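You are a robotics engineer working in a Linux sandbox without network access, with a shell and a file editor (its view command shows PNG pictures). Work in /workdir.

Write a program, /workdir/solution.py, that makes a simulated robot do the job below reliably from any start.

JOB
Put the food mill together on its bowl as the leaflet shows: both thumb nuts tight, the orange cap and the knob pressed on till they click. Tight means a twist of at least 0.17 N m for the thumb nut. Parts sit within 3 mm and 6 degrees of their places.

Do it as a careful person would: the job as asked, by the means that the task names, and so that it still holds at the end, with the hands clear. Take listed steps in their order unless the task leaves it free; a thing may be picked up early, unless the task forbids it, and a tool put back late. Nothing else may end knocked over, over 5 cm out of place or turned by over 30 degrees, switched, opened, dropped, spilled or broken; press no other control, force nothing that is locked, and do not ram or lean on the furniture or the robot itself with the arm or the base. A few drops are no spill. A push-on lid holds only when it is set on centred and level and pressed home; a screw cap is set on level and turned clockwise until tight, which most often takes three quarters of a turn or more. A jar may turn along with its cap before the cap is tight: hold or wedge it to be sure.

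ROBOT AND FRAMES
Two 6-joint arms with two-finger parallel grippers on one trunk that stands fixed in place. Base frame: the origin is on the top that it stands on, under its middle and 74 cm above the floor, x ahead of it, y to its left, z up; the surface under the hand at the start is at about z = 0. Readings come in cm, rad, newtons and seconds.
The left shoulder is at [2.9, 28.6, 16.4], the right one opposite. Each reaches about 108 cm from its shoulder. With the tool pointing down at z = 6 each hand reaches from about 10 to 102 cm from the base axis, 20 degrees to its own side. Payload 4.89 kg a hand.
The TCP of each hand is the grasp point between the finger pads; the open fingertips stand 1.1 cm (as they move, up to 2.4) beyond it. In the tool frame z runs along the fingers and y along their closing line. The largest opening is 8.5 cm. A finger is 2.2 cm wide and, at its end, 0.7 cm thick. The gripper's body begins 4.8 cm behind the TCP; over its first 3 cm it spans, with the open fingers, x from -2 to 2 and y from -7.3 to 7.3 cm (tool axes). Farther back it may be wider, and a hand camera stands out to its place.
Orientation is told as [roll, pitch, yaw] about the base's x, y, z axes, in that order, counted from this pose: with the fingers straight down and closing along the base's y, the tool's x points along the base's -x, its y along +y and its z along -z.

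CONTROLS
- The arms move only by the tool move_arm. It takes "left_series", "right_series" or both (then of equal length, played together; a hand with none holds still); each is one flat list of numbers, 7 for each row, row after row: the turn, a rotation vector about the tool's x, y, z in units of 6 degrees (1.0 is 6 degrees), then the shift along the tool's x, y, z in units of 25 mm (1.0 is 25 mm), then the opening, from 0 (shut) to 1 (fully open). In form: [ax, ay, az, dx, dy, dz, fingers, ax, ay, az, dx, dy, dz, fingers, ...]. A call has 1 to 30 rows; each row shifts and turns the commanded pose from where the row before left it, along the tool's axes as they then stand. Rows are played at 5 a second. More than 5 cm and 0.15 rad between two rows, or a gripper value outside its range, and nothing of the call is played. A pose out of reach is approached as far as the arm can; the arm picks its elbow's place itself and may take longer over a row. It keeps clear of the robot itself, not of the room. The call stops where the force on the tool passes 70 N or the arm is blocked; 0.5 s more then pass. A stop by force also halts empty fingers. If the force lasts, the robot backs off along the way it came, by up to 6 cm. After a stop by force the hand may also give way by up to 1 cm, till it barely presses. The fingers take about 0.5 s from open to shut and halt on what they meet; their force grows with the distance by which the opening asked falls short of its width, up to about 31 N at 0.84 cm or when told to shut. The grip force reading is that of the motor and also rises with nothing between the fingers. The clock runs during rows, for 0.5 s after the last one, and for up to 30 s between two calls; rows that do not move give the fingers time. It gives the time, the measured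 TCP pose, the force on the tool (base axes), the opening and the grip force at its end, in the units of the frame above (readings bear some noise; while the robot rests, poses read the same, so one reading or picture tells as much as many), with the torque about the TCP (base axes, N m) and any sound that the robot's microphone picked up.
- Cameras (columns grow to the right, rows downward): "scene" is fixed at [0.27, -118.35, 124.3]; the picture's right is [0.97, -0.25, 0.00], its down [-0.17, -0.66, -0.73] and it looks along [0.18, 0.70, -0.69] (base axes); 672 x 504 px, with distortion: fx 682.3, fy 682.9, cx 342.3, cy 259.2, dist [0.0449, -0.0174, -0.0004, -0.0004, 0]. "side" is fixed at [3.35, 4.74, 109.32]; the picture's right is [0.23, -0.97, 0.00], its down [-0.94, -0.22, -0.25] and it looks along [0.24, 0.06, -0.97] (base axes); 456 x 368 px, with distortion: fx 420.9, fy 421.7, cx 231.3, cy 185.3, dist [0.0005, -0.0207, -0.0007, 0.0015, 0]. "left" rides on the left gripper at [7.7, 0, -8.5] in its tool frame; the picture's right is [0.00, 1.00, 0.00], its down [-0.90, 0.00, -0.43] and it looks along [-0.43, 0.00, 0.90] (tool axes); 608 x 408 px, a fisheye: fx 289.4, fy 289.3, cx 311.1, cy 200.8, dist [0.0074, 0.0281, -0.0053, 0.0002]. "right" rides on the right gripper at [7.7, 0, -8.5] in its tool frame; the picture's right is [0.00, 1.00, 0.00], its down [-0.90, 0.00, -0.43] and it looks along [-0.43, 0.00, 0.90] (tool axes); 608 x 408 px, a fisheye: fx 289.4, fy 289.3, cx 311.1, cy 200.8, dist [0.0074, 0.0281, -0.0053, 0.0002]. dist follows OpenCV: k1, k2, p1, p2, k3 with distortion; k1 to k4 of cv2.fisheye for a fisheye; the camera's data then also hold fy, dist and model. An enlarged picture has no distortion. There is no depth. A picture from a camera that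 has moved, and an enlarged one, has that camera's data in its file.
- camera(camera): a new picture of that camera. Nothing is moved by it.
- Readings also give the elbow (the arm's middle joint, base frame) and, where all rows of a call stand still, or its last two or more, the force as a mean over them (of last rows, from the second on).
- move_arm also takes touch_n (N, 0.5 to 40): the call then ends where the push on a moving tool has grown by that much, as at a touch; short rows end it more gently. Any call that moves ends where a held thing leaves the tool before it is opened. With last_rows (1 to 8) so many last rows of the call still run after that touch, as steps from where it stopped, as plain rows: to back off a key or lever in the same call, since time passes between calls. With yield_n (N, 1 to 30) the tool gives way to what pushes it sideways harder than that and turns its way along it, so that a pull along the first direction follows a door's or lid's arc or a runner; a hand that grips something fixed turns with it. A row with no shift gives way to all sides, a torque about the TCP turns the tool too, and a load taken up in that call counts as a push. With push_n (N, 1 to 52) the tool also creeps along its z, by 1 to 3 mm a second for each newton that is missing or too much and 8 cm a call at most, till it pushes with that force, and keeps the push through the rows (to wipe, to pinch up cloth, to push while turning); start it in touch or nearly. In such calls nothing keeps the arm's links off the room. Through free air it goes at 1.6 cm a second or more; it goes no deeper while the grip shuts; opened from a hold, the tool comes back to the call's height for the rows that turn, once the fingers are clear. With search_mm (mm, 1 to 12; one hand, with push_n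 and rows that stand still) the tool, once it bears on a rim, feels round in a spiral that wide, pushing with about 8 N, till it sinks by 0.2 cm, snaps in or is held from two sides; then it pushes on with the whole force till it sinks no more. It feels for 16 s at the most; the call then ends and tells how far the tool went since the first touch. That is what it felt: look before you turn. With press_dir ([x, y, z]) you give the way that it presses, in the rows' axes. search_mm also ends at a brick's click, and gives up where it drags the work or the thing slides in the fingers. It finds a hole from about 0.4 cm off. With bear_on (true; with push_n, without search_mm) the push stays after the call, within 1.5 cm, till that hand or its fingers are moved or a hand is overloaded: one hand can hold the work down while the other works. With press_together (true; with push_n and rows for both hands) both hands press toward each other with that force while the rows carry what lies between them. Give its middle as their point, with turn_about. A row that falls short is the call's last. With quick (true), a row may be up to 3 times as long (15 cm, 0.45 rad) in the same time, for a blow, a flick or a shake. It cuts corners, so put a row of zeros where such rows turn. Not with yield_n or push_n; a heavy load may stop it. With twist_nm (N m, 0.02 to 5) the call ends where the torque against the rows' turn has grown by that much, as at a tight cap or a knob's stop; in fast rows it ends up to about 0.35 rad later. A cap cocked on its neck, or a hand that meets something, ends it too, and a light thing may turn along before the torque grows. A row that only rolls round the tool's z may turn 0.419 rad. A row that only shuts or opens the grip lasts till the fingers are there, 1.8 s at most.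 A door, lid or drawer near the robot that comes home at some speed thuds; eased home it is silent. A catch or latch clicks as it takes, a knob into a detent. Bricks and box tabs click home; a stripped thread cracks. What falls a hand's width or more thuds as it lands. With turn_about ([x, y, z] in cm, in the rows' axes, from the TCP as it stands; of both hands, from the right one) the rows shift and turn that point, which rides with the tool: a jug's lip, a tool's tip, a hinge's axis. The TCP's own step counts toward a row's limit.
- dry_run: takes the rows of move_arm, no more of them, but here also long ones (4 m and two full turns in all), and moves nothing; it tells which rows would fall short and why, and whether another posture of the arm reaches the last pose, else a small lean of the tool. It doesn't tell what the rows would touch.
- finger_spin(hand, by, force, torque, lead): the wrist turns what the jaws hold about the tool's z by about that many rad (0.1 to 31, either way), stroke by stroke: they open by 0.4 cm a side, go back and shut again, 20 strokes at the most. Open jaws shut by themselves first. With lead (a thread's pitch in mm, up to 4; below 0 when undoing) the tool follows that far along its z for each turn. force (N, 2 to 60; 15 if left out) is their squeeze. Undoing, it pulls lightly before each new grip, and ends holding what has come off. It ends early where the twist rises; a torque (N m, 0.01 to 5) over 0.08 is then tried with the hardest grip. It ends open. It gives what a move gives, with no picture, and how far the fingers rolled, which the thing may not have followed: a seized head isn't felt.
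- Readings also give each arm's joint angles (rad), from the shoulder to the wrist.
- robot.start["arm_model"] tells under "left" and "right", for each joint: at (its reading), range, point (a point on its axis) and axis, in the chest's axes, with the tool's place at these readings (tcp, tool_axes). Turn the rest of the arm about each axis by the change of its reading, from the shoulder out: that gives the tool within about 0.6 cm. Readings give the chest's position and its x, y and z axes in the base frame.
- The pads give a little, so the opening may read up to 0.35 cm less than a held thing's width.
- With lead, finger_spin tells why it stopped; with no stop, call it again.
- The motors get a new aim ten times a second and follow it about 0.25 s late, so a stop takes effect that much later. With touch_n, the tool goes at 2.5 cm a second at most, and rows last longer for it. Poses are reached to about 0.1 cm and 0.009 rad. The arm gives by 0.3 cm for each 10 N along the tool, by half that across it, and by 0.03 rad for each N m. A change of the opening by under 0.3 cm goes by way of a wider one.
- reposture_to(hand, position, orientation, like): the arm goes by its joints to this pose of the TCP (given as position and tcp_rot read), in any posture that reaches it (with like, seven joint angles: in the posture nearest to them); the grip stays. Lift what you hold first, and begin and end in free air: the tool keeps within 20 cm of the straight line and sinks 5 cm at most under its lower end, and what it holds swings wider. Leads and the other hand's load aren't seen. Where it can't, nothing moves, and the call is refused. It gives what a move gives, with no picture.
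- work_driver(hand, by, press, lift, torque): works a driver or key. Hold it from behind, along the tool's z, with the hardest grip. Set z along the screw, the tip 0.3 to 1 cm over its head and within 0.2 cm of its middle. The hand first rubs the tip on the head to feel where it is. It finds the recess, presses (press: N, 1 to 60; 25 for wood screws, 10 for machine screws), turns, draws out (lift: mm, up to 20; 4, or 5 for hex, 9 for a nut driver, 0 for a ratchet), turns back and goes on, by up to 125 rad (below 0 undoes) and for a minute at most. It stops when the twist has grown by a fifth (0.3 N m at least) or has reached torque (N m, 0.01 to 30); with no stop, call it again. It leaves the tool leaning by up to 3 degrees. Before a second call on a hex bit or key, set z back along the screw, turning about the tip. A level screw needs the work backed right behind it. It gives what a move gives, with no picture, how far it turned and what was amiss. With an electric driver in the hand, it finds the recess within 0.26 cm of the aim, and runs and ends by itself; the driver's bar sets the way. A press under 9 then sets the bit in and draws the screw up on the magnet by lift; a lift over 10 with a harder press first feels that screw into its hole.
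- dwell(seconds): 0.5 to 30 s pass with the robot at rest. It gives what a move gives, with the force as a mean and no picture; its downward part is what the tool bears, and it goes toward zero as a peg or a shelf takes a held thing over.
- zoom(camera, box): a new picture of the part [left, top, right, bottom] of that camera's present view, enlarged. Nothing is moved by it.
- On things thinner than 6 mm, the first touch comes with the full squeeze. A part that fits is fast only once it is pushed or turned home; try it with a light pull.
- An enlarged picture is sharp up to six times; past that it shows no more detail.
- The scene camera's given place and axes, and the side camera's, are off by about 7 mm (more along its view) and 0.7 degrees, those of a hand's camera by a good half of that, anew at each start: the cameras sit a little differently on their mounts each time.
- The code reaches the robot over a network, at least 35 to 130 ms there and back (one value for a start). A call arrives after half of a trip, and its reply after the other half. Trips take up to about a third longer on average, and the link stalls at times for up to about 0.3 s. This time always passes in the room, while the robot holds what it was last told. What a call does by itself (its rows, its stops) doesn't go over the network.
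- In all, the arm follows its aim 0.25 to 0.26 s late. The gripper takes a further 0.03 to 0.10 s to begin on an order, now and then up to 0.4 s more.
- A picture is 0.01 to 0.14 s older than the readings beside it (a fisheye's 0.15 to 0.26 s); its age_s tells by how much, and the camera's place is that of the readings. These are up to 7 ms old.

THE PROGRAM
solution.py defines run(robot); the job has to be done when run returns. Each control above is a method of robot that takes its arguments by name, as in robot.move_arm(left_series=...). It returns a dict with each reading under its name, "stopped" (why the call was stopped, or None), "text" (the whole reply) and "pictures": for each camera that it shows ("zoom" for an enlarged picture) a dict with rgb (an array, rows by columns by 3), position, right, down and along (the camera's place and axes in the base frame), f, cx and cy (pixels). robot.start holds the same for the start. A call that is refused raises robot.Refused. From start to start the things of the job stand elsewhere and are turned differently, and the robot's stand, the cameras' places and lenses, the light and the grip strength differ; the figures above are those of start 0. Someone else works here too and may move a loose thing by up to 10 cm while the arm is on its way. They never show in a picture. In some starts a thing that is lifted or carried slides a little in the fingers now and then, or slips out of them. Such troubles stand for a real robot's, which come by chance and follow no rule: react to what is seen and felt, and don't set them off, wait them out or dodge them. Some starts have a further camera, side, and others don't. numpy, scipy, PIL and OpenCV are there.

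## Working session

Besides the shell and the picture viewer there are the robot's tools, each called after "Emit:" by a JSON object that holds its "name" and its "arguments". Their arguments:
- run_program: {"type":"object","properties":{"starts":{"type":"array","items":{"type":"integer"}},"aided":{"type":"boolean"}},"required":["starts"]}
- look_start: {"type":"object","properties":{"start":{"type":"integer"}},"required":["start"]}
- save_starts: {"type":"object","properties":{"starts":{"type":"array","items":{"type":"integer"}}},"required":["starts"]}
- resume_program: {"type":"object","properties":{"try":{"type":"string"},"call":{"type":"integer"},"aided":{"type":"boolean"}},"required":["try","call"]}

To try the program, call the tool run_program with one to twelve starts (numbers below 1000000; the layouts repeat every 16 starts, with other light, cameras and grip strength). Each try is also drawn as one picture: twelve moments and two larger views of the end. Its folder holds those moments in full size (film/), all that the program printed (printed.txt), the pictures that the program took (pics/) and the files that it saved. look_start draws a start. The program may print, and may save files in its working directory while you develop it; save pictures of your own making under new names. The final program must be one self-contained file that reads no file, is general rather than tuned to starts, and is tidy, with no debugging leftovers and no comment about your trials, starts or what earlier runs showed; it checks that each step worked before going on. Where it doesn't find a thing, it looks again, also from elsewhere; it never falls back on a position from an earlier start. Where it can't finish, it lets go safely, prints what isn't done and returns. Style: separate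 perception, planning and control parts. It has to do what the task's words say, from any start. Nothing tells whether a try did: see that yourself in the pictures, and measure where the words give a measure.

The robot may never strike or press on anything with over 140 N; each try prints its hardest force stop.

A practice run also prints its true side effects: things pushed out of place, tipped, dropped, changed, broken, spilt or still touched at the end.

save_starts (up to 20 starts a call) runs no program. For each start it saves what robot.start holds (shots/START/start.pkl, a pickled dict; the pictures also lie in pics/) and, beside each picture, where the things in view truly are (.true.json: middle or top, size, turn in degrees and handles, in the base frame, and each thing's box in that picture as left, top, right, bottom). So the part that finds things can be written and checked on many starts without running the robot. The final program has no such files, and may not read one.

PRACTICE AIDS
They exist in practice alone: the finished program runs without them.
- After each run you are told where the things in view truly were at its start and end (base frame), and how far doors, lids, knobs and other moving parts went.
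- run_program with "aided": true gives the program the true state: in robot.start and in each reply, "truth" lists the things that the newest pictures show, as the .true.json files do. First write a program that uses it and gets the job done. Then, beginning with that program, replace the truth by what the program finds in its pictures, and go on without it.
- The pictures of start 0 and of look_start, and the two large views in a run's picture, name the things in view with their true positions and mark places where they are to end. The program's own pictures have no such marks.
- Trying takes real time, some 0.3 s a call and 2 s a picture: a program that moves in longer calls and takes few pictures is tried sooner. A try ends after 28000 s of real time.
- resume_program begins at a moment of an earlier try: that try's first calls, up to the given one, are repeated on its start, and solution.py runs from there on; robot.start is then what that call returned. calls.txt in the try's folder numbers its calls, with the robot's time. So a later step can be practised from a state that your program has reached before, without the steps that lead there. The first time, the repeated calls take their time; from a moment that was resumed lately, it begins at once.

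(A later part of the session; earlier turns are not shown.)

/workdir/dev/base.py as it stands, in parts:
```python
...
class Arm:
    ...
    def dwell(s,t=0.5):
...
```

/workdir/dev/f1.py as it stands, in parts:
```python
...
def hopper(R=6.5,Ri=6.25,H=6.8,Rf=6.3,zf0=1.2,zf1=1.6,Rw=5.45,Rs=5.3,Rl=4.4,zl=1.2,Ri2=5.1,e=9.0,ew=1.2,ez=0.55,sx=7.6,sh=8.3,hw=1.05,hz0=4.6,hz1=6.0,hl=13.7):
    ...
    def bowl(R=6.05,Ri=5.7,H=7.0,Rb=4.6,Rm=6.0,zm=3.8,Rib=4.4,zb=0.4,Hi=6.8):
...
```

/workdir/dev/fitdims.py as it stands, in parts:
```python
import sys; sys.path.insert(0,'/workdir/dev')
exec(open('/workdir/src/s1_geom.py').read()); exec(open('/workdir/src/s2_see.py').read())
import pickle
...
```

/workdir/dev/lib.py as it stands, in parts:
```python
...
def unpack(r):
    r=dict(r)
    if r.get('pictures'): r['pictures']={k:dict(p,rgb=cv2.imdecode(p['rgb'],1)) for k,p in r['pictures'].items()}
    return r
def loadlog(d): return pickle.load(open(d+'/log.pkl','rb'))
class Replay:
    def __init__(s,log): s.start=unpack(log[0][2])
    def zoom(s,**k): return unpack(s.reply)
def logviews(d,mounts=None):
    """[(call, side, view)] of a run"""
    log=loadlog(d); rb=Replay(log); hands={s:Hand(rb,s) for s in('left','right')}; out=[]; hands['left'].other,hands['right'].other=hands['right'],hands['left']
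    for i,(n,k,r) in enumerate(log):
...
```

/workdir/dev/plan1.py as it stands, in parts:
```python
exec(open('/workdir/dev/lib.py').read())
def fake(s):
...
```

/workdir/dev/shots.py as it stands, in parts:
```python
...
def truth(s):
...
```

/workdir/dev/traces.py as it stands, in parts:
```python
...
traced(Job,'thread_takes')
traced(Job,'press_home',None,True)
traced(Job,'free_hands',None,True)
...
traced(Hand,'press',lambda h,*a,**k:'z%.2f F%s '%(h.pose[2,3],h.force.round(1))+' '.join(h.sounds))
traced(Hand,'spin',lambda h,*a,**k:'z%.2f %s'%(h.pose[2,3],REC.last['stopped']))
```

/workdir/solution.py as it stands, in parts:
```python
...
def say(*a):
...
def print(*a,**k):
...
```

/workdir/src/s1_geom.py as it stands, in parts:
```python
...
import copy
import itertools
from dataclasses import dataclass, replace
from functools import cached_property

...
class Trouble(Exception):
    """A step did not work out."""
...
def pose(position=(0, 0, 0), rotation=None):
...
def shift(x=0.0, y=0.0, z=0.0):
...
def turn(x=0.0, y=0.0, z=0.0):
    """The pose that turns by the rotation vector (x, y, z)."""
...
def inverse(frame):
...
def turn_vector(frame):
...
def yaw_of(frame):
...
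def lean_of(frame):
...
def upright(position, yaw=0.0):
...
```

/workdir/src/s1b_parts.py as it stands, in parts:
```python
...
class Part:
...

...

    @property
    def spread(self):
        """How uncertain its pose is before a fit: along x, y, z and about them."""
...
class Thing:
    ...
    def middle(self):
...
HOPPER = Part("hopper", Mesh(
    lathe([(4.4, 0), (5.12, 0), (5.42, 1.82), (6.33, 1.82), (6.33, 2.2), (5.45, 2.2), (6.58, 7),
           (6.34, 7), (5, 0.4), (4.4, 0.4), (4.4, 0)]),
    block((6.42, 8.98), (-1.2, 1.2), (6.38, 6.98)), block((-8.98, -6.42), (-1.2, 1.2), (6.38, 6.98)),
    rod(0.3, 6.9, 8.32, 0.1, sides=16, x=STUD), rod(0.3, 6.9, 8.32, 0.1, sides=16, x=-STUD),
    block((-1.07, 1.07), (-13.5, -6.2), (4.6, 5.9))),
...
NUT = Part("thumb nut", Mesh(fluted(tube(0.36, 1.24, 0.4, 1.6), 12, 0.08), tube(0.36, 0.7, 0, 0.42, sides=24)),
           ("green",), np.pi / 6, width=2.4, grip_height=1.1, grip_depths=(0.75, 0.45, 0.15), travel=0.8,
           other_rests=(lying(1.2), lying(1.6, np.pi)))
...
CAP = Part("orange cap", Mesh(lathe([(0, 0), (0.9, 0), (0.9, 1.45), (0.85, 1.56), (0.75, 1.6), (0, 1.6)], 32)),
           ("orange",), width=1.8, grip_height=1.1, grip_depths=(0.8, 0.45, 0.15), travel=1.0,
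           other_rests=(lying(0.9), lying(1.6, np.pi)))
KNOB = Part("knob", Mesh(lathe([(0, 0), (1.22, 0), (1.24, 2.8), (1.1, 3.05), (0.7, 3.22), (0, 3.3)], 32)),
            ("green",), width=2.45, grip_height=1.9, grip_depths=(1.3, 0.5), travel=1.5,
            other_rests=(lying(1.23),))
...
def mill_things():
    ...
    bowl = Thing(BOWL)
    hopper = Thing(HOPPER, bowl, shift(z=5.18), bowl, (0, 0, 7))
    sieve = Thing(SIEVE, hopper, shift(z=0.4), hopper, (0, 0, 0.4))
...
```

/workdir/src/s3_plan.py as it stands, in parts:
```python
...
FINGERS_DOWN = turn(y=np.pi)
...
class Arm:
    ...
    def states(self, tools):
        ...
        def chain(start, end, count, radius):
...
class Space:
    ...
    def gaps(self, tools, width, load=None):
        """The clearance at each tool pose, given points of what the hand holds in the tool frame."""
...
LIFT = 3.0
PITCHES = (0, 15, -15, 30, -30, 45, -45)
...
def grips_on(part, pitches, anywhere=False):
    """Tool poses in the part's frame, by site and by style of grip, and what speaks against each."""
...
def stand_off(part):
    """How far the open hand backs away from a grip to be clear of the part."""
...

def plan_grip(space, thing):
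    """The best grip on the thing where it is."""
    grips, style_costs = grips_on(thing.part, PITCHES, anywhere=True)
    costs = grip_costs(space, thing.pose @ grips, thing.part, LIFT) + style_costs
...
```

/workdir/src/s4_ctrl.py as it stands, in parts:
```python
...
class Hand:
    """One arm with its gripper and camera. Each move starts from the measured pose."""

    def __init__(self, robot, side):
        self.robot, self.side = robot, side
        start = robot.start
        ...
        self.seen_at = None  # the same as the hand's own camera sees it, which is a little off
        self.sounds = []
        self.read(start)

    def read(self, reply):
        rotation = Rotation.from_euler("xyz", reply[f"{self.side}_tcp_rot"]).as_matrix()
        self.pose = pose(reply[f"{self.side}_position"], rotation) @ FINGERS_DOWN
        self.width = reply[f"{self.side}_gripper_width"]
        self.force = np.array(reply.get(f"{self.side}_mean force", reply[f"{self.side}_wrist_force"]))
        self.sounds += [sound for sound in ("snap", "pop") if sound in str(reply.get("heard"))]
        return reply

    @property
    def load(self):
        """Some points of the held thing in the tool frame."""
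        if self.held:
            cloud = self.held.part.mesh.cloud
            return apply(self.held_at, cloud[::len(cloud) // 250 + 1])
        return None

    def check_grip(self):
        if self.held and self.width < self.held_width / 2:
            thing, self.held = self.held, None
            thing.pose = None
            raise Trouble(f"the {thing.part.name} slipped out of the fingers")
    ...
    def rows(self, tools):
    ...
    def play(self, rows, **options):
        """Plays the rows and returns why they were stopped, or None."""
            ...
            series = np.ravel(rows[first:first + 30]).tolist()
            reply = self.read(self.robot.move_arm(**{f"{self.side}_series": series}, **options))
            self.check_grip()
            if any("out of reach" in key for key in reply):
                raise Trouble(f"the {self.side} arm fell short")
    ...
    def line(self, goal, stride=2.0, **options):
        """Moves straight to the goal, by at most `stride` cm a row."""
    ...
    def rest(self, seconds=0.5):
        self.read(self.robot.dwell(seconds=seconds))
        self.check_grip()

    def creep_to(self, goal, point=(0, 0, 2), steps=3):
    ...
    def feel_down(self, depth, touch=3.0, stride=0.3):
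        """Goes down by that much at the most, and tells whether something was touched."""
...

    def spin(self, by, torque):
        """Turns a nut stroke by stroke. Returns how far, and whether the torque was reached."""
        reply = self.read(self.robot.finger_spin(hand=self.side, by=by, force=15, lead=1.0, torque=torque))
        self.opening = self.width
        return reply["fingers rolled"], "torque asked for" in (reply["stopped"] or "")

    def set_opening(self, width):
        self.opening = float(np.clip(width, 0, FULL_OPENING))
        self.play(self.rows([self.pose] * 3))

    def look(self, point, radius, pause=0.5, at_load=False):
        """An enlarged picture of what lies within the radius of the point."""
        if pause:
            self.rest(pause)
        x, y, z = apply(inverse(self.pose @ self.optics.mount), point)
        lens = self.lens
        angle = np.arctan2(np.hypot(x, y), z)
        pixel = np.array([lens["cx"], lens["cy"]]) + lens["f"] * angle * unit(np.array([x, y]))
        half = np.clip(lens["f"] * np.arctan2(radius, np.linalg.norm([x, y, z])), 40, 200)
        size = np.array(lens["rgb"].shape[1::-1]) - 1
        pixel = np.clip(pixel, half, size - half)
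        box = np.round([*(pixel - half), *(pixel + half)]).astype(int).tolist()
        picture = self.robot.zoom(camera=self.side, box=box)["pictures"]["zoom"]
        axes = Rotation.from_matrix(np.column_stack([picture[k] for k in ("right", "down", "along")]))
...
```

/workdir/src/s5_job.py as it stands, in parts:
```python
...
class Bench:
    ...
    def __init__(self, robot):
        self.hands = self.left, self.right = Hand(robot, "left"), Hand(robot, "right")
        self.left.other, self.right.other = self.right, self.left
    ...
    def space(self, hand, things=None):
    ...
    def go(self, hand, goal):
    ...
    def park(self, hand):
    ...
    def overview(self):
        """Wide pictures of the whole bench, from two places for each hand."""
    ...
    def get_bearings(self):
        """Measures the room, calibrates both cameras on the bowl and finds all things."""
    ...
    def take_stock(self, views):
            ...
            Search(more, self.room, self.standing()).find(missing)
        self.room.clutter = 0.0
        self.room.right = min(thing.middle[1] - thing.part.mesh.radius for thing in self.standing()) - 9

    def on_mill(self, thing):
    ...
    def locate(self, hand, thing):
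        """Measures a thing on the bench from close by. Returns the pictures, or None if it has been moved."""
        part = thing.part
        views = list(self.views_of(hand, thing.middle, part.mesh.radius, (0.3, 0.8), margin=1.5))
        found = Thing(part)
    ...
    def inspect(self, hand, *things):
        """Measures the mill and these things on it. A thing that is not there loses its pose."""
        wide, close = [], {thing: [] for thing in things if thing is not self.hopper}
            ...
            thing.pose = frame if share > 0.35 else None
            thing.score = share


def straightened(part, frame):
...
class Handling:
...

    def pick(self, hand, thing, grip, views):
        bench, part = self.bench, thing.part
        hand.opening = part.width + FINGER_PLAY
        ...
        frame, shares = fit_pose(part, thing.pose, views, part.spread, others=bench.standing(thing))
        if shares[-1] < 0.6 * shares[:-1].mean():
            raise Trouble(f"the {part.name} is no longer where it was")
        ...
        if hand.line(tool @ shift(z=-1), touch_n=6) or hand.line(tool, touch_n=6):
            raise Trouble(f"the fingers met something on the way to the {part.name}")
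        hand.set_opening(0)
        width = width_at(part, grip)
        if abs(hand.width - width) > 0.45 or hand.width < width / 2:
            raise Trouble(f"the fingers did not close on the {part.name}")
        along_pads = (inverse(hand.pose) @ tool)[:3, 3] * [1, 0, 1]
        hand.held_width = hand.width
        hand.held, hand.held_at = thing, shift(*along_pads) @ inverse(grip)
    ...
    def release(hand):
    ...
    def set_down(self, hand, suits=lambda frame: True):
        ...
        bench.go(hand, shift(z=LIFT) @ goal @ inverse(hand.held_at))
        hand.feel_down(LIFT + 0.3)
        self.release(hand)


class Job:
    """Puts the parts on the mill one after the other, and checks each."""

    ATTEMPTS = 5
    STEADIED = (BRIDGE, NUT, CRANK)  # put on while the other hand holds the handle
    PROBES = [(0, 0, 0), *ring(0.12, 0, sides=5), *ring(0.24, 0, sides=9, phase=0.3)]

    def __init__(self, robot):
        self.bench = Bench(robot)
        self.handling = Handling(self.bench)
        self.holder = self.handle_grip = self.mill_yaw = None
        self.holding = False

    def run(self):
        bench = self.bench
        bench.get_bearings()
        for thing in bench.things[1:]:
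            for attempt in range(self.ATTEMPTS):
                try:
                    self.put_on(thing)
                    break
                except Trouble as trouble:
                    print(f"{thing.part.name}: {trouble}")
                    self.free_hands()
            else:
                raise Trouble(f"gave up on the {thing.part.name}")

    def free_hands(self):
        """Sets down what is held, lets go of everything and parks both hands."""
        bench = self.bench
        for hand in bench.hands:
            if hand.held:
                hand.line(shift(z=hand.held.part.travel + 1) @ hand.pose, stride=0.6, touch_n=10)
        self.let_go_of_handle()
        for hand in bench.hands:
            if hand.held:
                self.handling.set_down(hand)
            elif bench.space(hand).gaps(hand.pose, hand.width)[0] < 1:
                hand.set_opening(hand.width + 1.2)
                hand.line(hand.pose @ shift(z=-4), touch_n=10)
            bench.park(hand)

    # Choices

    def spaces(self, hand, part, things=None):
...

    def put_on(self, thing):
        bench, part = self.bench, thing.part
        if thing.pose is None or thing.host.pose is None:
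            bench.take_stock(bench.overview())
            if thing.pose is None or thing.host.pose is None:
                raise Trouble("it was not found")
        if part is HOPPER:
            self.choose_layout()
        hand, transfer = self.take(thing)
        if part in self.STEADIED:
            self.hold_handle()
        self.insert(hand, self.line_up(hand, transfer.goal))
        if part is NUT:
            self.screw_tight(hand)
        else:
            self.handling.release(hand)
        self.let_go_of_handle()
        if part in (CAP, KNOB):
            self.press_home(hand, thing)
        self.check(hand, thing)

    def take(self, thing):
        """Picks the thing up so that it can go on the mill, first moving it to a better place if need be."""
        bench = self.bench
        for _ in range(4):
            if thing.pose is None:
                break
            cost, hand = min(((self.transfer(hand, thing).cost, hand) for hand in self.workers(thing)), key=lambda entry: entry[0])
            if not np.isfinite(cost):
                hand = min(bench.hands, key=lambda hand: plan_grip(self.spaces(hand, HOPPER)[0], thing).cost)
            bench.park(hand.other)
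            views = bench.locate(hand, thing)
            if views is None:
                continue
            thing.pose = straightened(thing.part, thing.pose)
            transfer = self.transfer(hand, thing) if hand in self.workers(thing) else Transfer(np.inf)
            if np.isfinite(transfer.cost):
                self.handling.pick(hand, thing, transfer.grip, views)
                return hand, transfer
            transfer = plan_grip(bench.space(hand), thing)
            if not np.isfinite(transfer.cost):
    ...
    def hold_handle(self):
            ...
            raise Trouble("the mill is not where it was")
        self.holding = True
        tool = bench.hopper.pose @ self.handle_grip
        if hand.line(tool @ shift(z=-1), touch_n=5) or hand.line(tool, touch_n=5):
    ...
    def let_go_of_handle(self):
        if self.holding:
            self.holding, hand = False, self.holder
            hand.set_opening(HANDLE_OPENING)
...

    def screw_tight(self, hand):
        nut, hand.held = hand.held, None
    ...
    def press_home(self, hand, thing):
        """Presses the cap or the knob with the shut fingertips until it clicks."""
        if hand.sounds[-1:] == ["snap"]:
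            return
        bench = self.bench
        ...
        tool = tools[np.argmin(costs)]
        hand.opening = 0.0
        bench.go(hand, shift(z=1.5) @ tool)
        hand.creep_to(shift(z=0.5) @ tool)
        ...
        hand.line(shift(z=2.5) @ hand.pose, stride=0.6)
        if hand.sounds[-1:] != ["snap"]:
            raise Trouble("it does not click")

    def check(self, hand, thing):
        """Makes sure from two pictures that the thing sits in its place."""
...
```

```bash
cd /workdir && cat > dev/ed.py <<'EOF'
G='src/s1_geom.py'; T='src/s1b_parts.py'; S='src/s2_see.py'; P='src/s3_plan.py'; C='src/s4_ctrl.py'; J='src/s5_job.py'
def sub(f,a,b):
    s=open(f).read(); assert s.count(a)==1,(f,a,s.count(a)); open(f,'w').write(s.replace(a,b))
def cut(f,a,b,new):
    s=open(f).read(); assert s.count(a)==1,(f,a,s.count(a)); i=s.index(a); j=s.index(b,i+1) if b else len(s); open(f,'w').write(s[:i]+new+s[j:])
EOF
python3 - <<'EOF'
exec(open('dev/ed.py').read())
sub(T,"shift(z=5.18), bowl","shift(z=5.2), bowl")
# control
sub(C,"def __init__(self, robot, side):\n        self.robot, self.side = robot, side","def __init__(self, robot, side, sounds):\n        self.robot, self.side, self.sounds = robot, side, sounds")
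sub(C,"        self.sounds = []\n","")
cut(C,"    def read(self, reply):","    @property\n    def load",'''    def read(self, reply):
        rotation = Rotation.from_euler("xyz", reply[f"{self.side}_tcp_rot"]).as_matrix()
        self.pose = pose(reply[f"{self.side}_position"], rotation) @ FINGERS_DOWN
        self.width = reply[f"{self.side}_gripper_width"]
        self.force = np.array(reply.get(f"{self.side}_mean force", reply[f"{self.side}_wrist_force"]))
        self.torque = np.array(reply[f"{self.side}_wrist_torque"])

    def call(self, control, **arguments):
        """Calls one of the robot's controls and takes in what the reply tells."""
        try:
            reply = getattr(self.robot, control)(**arguments)
        except self.robot.Refused as refusal:
            raise Trouble(f"a call was refused: {refusal}") from refusal
        self.sounds += re.findall("snap|pop", str(reply.get("heard")))
        if "time" in reply:
            self.read(reply)
            self.check_grip()
        return reply

''')
sub(C,'''            reply = self.read(self.robot.move_arm(**{f"{self.side}_series": series}, **options))
            self.check_grip()
''','''            reply = self.call("move_arm", **{f"{self.side}_series": series}, **options)
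''')
sub(C,'''        self.read(self.robot.dwell(seconds=seconds))
        self.check_grip()
''','''        self.call("dwell", seconds=seconds)
''')
cut(C,"    def spin(self","    def set_opening",'''    def spin(self, by, torque):
        """Turns a nut stroke by stroke, and tells whether the torque was reached."""
        reply = self.call("finger_spin", hand=self.side, by=by, force=15, lead=1.0, torque=torque)
        self.opening = self.width
        return "torque asked for" in (reply["stopped"] or "")

    def twist(self, torque):
        """Grips a nut and slowly turns it on until the torque is reached or the fingers slip.

        Returns the twist that the wrist then measures.
        """
        roll = self.arm.states(self.pose[None])[0, 5]
        self.line(self.pose @ turn(z=np.clip(roll, -2.5, 2.0) - roll))
        idle, opening = self.torque, self.opening
        self.set_opening(0)
        self.play(self.rows([self.pose @ turn(z=angle) for angle in np.arange(1, 31) * 0.015]), twist_nm=torque)
        measured = (idle - self.torque) @ self.pose[:3, 2]
        self.set_opening(opening)
        return measured

''')
sub(C,'picture = self.robot.zoom(camera=self.side, box=box)["pictures"]["zoom"]','picture = self.call("zoom", camera=self.side, box=box)["pictures"]["zoom"]')
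sub(G,"import itertools\n","import itertools\nimport re\n")
# job
sub(J,'''        self.hands = self.left, self.right = Hand(robot, "left"), Hand(robot, "right")''','''        self.sounds = []
        self.hands = self.left, self.right = [Hand(robot, side, self.sounds) for side in ("left", "right")]''')
sub(J,'''        self.room.clutter = 0.0
''','''        if self.bowl in loose and self.bowl.pose is not None and lean_of(self.bowl.pose) < 0.1:
            self.bowl.pose = upright([*self.bowl.middle[:2], 0])
        self.room.clutter = 0.0
''')
sub(J,'''        """Measures the mill and these things on it. A thing that is not there loses its pose."""''','''        """Measures the mill and these things on it, and returns the pictures. One that is not there loses its pose."""''')
sub(J,'''            thing.score = share
''','''            thing.score = share
        return [*wide, *itertools.chain(*close.values())]
''')
sub(J,'''        """Measures a thing on the bench from close by. Returns the pictures, or None if it has been moved."""
        part = thing.part
''','''        """Measures a thing from close by. Returns the pictures, or None if it has been moved."""
        part = thing.part
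        if self.hopper.seated and self.on_mill(thing):
            views = self.inspect(hand, thing)
            return None if thing.pose is None else views
''')
sub(J,'''    def pick(self, hand, thing, grip, views):
        bench, part''','''    def reach(self, hand, thing, grip, views):
        """Brings the open fingers round the thing, after a last look at it. Returns the tool's goal."""
        bench, part''')
sub(J,'''on the way to the {part.name}")
        hand.set_opening(0)''','''on the way to the {part.name}")
        return tool

    def pick(self, hand, thing, grip, views):
        bench, part = self.bench, thing.part
        tool = self.reach(hand, thing, grip, views)
        hand.set_opening(0)''')
sub(J,'''        if shares[-1] < 0.6 * shares[:-1].mean():''','''        if shares[-1] < 0.6 * shares[:-1].mean() and not bench.on_mill(thing):''')
cut(J,"    def run(self):","    # Choices",'''    def run(self):
        bench = self.bench
        bench.get_bearings()
        for thing in bench.things[1:]:
            self.persist(thing.part.name, lambda: self.put_on(thing))
        self.persist("last check", self.check_all)

    def persist(self, name, step):
        """Tries a step again and again, each time with free hands."""
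        for _ in range(self.ATTEMPTS):
            try:
                return step()
            except Trouble as trouble:
                print(f"{name}: {trouble}")
                self.free_hands()
        raise Trouble(f"gave up on the {name}")

    def free_hands(self):
        """Sets down what is held, lets go of everything and parks both hands, as far as that can be done."""
        steps = [partial(self.handling.back_off, hand) for hand in self.bench.hands if hand is not self.holding]
        steps.append(self.let_go_of_handle)
        steps += [partial(self.handling.retire, hand) for hand in sorted(self.bench.hands, key=lambda hand: bool(hand.held))]
        for step in steps:
            for _ in range(3):
                try:
                    step()
                    break
                except Trouble as trouble:
                    print(f"while freeing the hands: {trouble}")

''')
sub(G,"from functools import cached_property","from functools import cached_property, partial")
sub(J,'''        self.holder = self.handle_grip = self.mill_yaw = None
        self.holding = False''','''        self.holder = self.handle_grip = self.mill_yaw = None
        self.holding = None  # the hand that is at the handle''')
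sub(J,"        self.holding = True\n","        self.holding = hand\n")
sub(J,"self.holding, hand = False, self.holder","self.holding, hand = None, self.holding")
sub(J,'''        hand.feel_down(LIFT + 0.3)
        self.release(hand)
''','''        hand.feel_down(LIFT + 0.3)
        self.release(hand)

    def back_off(self, hand):
        """Takes the hand out of wherever a step has left it."""
        gap = self.bench.space(hand).gaps(hand.pose, hand.width, hand.load)[0]
        if hand.held and gap < 1:
            hand.line(shift(z=hand.held.part.travel + 1) @ hand.pose, stride=0.6, touch_n=10)
        elif gap < 1:
            hand.set_opening(max(hand.opening, hand.width + 1.2))
            hand.line(hand.pose @ shift(z=-4), touch_n=10)

    def retire(self, hand):
        if hand.held:
            self.set_down(hand)
        self.bench.park(hand)
''')
cut(J,"    def put_on(self, thing):","    def take(self",'''    def put_on(self, thing):
        bench, part = self.bench, thing.part
        if thing.pose is None or thing.host.pose is None:
            bench.take_stock(bench.overview())
            if thing.pose is None or thing.host.pose is None:
                raise Trouble("it was not found")
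        if part is HOPPER:
            self.choose_layout()
        hand = self.return_to(thing) if part in (NUT, CAP, KNOB) and self.is_on_post(thing) else self.bring(thing)
        if part is NUT:
            self.screw_tight(hand, thing)
        self.let_go_of_handle()
        if part in (CAP, KNOB):
            self.click(hand, thing)
        self.check(hand, thing)

    def bring(self, thing):
        """Takes the thing to its seat. The fingers stay round a nut, and let go of anything else."""
        hand, transfer = self.take(thing)
        if thing.part in self.STEADIED:
            self.hold_handle()
        self.insert(hand, self.line_up(hand, transfer.goal))
        if thing.part is NUT:
            thing.pose, hand.held = hand.pose @ hand.held_at, None
        else:
            self.handling.release(hand)
        return hand

    def is_on_post(self, thing):
        miss = inverse(thing.host.pose @ thing.seat) @ thing.pose
        return np.hypot(*miss[:2, 3]) < 0.3 and miss[2, 3] < thing.part.travel and lean_of(miss) < 0.2

    def return_to(self, thing):
        """Comes back to a thing that is on its post but not yet fast."""
        bench, hand = self.bench, self.holder.other
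        bench.park(hand.other)
        views = bench.inspect(hand, thing)
        if thing.pose is None or not self.is_on_post(thing):
            raise Trouble("it has come off its post")
        if thing.part is NUT:
            transfer = plan_grip(self.spaces(hand, NUT)[1], thing, pitches=(0,))
            if not np.isfinite(transfer.cost):
                raise Trouble("it cannot be gripped")
            self.handling.reach(hand, thing, transfer.grip, views)
            self.hold_handle()
        return hand

''')
sub(P,'''def plan_grip(space, thing):''','''def plan_grip(space, thing, pitches=PITCHES):''')
sub(P,"grips_on(thing.part, PITCHES, anywhere=True)","grips_on(thing.part, pitches, anywhere=True)")
cut(J,"    def screw_tight","        bench = self.bench\n        top = apply",'''    def screw_tight(self, hand, nut):
        """Spins the nut down and tightens it until the wrist measures enough twist."""
        for spins in range(5):
            if (hand.spin(31, 0.2) or spins > 1) and hand.twist(0.25) > self.TIGHT:
                break
        else:
            raise Trouble("it does not get tight")
        nut.pose = self.seat_of(nut)
        hand.line(hand.pose @ shift(z=-stand_off(NUT)))

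    @property
    def clicks(self):
        """How many parts have snapped on and not popped off again."""
        return self.bench.sounds.count("snap") - self.bench.sounds.count("pop")

    def click(self, hand, thing):
        """Makes the cap or the knob click. A push on the knob can lever the cap off, which is then pressed again."""
        cap, knob = self.bench.things[-2:]
        wanted = 1 if thing is cap else 2
        for pressed in [cap, cap] if thing is cap else [knob, cap, knob, cap]:
            if self.clicks < wanted and (pressed is thing or "pop" in self.bench.sounds):
                self.press_on(hand, pressed)
        if self.clicks < wanted:
            raise Trouble("it does not click")

    def press_on(self, hand, thing):
        """Presses the cap or the knob with the shut fingertips, harder and harder, until something is heard."""
''')
sub(J,'''        hand.opening = 0.0
        bench.go(hand, shift(z=1.5) @ tool)''','''        hand.opening, heard = 0.0, len(bench.sounds)
        bench.go(hand, shift(z=1.5) @ tool)''')
sub(J,'''            if hand.sounds[-1:] == ["snap"]:
                break''','''            if bench.sounds[heard:]:
                break''')
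sub(J,'''        if hand.sounds[-1:] != ["snap"]:
            raise Trouble("it does not click")
''','')
cut(J,"    def check(self, hand, thing):",None,'''    def check(self, hand, *things):
        """Makes sure from two sides that the things sit in their places."""
        if things[0].part is HOPPER:
            things[0].pose = self.seat_of(things[0])
        self.bench.inspect(hand, *things)
        for thing in things:
            thing.seated = False
            if thing.pose is None:
                raise Trouble(f"the {thing.part.name} is not on the mill")
            miss = inverse(thing.host.pose @ thing.seat) @ thing.pose
            if np.linalg.norm(miss[:3, 3]) > 0.3 or lean_of(miss) > 0.1 + 0.05 / thing.part.mesh.radius:
                raise Trouble(f"the {thing.part.name} does not sit in its place")
            thing.seated = True

    def check_all(self):
        """Looks once more at all that is on top of the mill, after mending what an earlier look found amiss."""
        bench, hand = self.bench, self.holder.other
        for thing in bench.things[1:]:
            if not thing.seated:
                self.put_on(thing)
        bench.park(hand.other)
        self.check(hand, *bench.things[5:])
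        self.click(hand, bench.things[-1])


def run(robot):
    job = Job(robot)
    try:
        job.run()
    except Trouble as trouble:
        print(f"Stopped: {trouble}.")
    job.free_hands()
    undone = [thing.part.name for thing in job.bench.things[1:] if not thing.seated]
    print(f"Not done: {', '.join(undone)}." if undone else "The mill is assembled.")
''')
sub(J,"    ATTEMPTS = 5\n","    ATTEMPTS = 6\n    TIGHT = 0.19  # N m: what is asked for, and a margin for the wrist's noise\n")
EOF
sed -i "s/traced(Job,'press_home',None,True)/traced(Job,'press_on',None,True)\ntraced(Hand,'twist',lambda h,*a:'dz %s'%REC.log[-2][2]['stopped'])\ntraced(Job,'return_to')/; s/traced(Job,'check',lambda j,h,t:.*/traced(Job,'check',lambda j,h,*ts:' | '.join(err(inverse(t.host.pose@t.seat)@t.pose) for t in ts))/; s/%(h.pose\[2,3\],REC.last\['stopped'\])/%(h.pose[2,3],REC.last.get('fingers rolled'))/" dev/traces.py
cat > dev/wrap.py <<'EOF'


# ---- development wrapper ----
import pickle, time, traceback, resource
np.set_printoptions(precision=3, suppress=True, linewidth=170)
def show(T): return '['+' '.join('%.2f'%x for x in T[:3,3])+'] lean(%.1f %.1f) yaw %.1f'%(*np.degrees(T[:2,2]),np.degrees(yaw_of(T)))
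def err(T): return 'd[%.3f %.3f %.3f] r[%.2f %.2f %.2f]'%(*T[:3,3],*np.degrees(turn_vector(T)))
def pack(r):
    r=dict(r)
    if r.get('pictures'):
        r['pictures']={k:dict(p,rgb=None) for k,p in r['pictures'].items()}
    return r
class Recorder:
    def __init__(s,robot):
        s._r=robot; s.start=robot.start; s.Refused=robot.Refused; s.log=[('start',{},pack(robot.start))]; s.last=robot.start; s.truth={}; s.note(robot.start); s.pics=0
    def note(s,r):
        for n in {t['name'] for t in r.get('truth',[]) or []}: s.truth[n]=[t for t in r['truth'] if t['name']==n]
    def __getattr__(s,name):
        def call(**k):
            r=getattr(s._r,name)(**k); s.log.append((name,k,pack(r))); s.note(r)
            if 'time' in r: s.last=r
            if r.get('pictures'): s.pics+=1
            if r.get('heard'): say('HEARD',r['heard'])
            if r.get('stopped') and not any(w in r['stopped'] for w in ('touch','grown','twist')): say('STOPPED',name,r['stopped'])
            return r
        return call
_run=run
def run(robot):
    global REC
    REC=rec=Recorder(robot); t=time.process_time(); w=time.time()
    try: _run(rec)
    except Exception: print(traceback.format_exc()[-900:])
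    finally:
        pickle.dump(rec.log,open('log.pkl','wb')); print('calls',len(rec.log),'pics',rec.pics,'cpu %.0f'%(time.process_time()-t),'wall %.0f'%(time.time()-w),'MB',resource.getrusage(0).ru_maxrss//1024)
EOF
python3 - <<'EOF'
exec(open('/workdir/dev/ed.py').read())
L='dev/lib.py'
sub(L,"r['pictures']={k:dict(p,rgb=cv2.imdecode(p['rgb'],1)) for k,p in r['pictures'].items()}","r['pictures']={k:dict(p,rgb=cv2.imread(p['rgb'])[:,:,::-1] if isinstance(p['rgb'],str) else cv2.imdecode(p['rgb'],1)) for k,p in r['pictures'].items()}")
sub(L,"def loadlog(d): return pickle.load(open(d+'/log.pkl','rb'))","""def loadlog(d):
    log=pickle.load(open(d+'/log.pkl','rb')); files=sorted(glob.glob(d+'/pics/*zoom*.png'),key=lambda f:int(f.split('/')[-1].split('_')[0]))
    for n,k,r in log:
        for name,p in (r.get('pictures') or {}).items():
            if p['rgb'] is None: p['rgb']=files.pop(0) if name=='zoom' else d+'/pics/000_%s.png'%name
    return log""")
sub(L,"class Replay:\n","class Replay:\n    class Refused(Exception): pass\n")
sub(L,"Hand(rb,s)","Hand(rb,s,[])")
EOF
ls runs/028_start17/pics | sed -n 9,14p; python3 dev/build.py; python3 -m pyflakes solution.py 2>&1 | head; python3 - <<'EOF'
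import pickle
log=pickle.load(open('/workdir/runs/028_start17/log.pkl','rb'))
print({r['stopped'][:200] for n,k,r in log if r.get('stopped')}.pop(), len({r['stopped'] for n,k,r in log if r.get('stopped')}))
EOF
```

```text
010_zoom.json
010_zoom.png
011_zoom.json
011_zoom.png
012_zoom.json
012_zoom.png
python3.13: No module named pyflakes
stopped in row 3 (right hand): the force on the tool changed by as much as was asked; the commanded pose now lies on the row's line, as far along as the tool got 10
```

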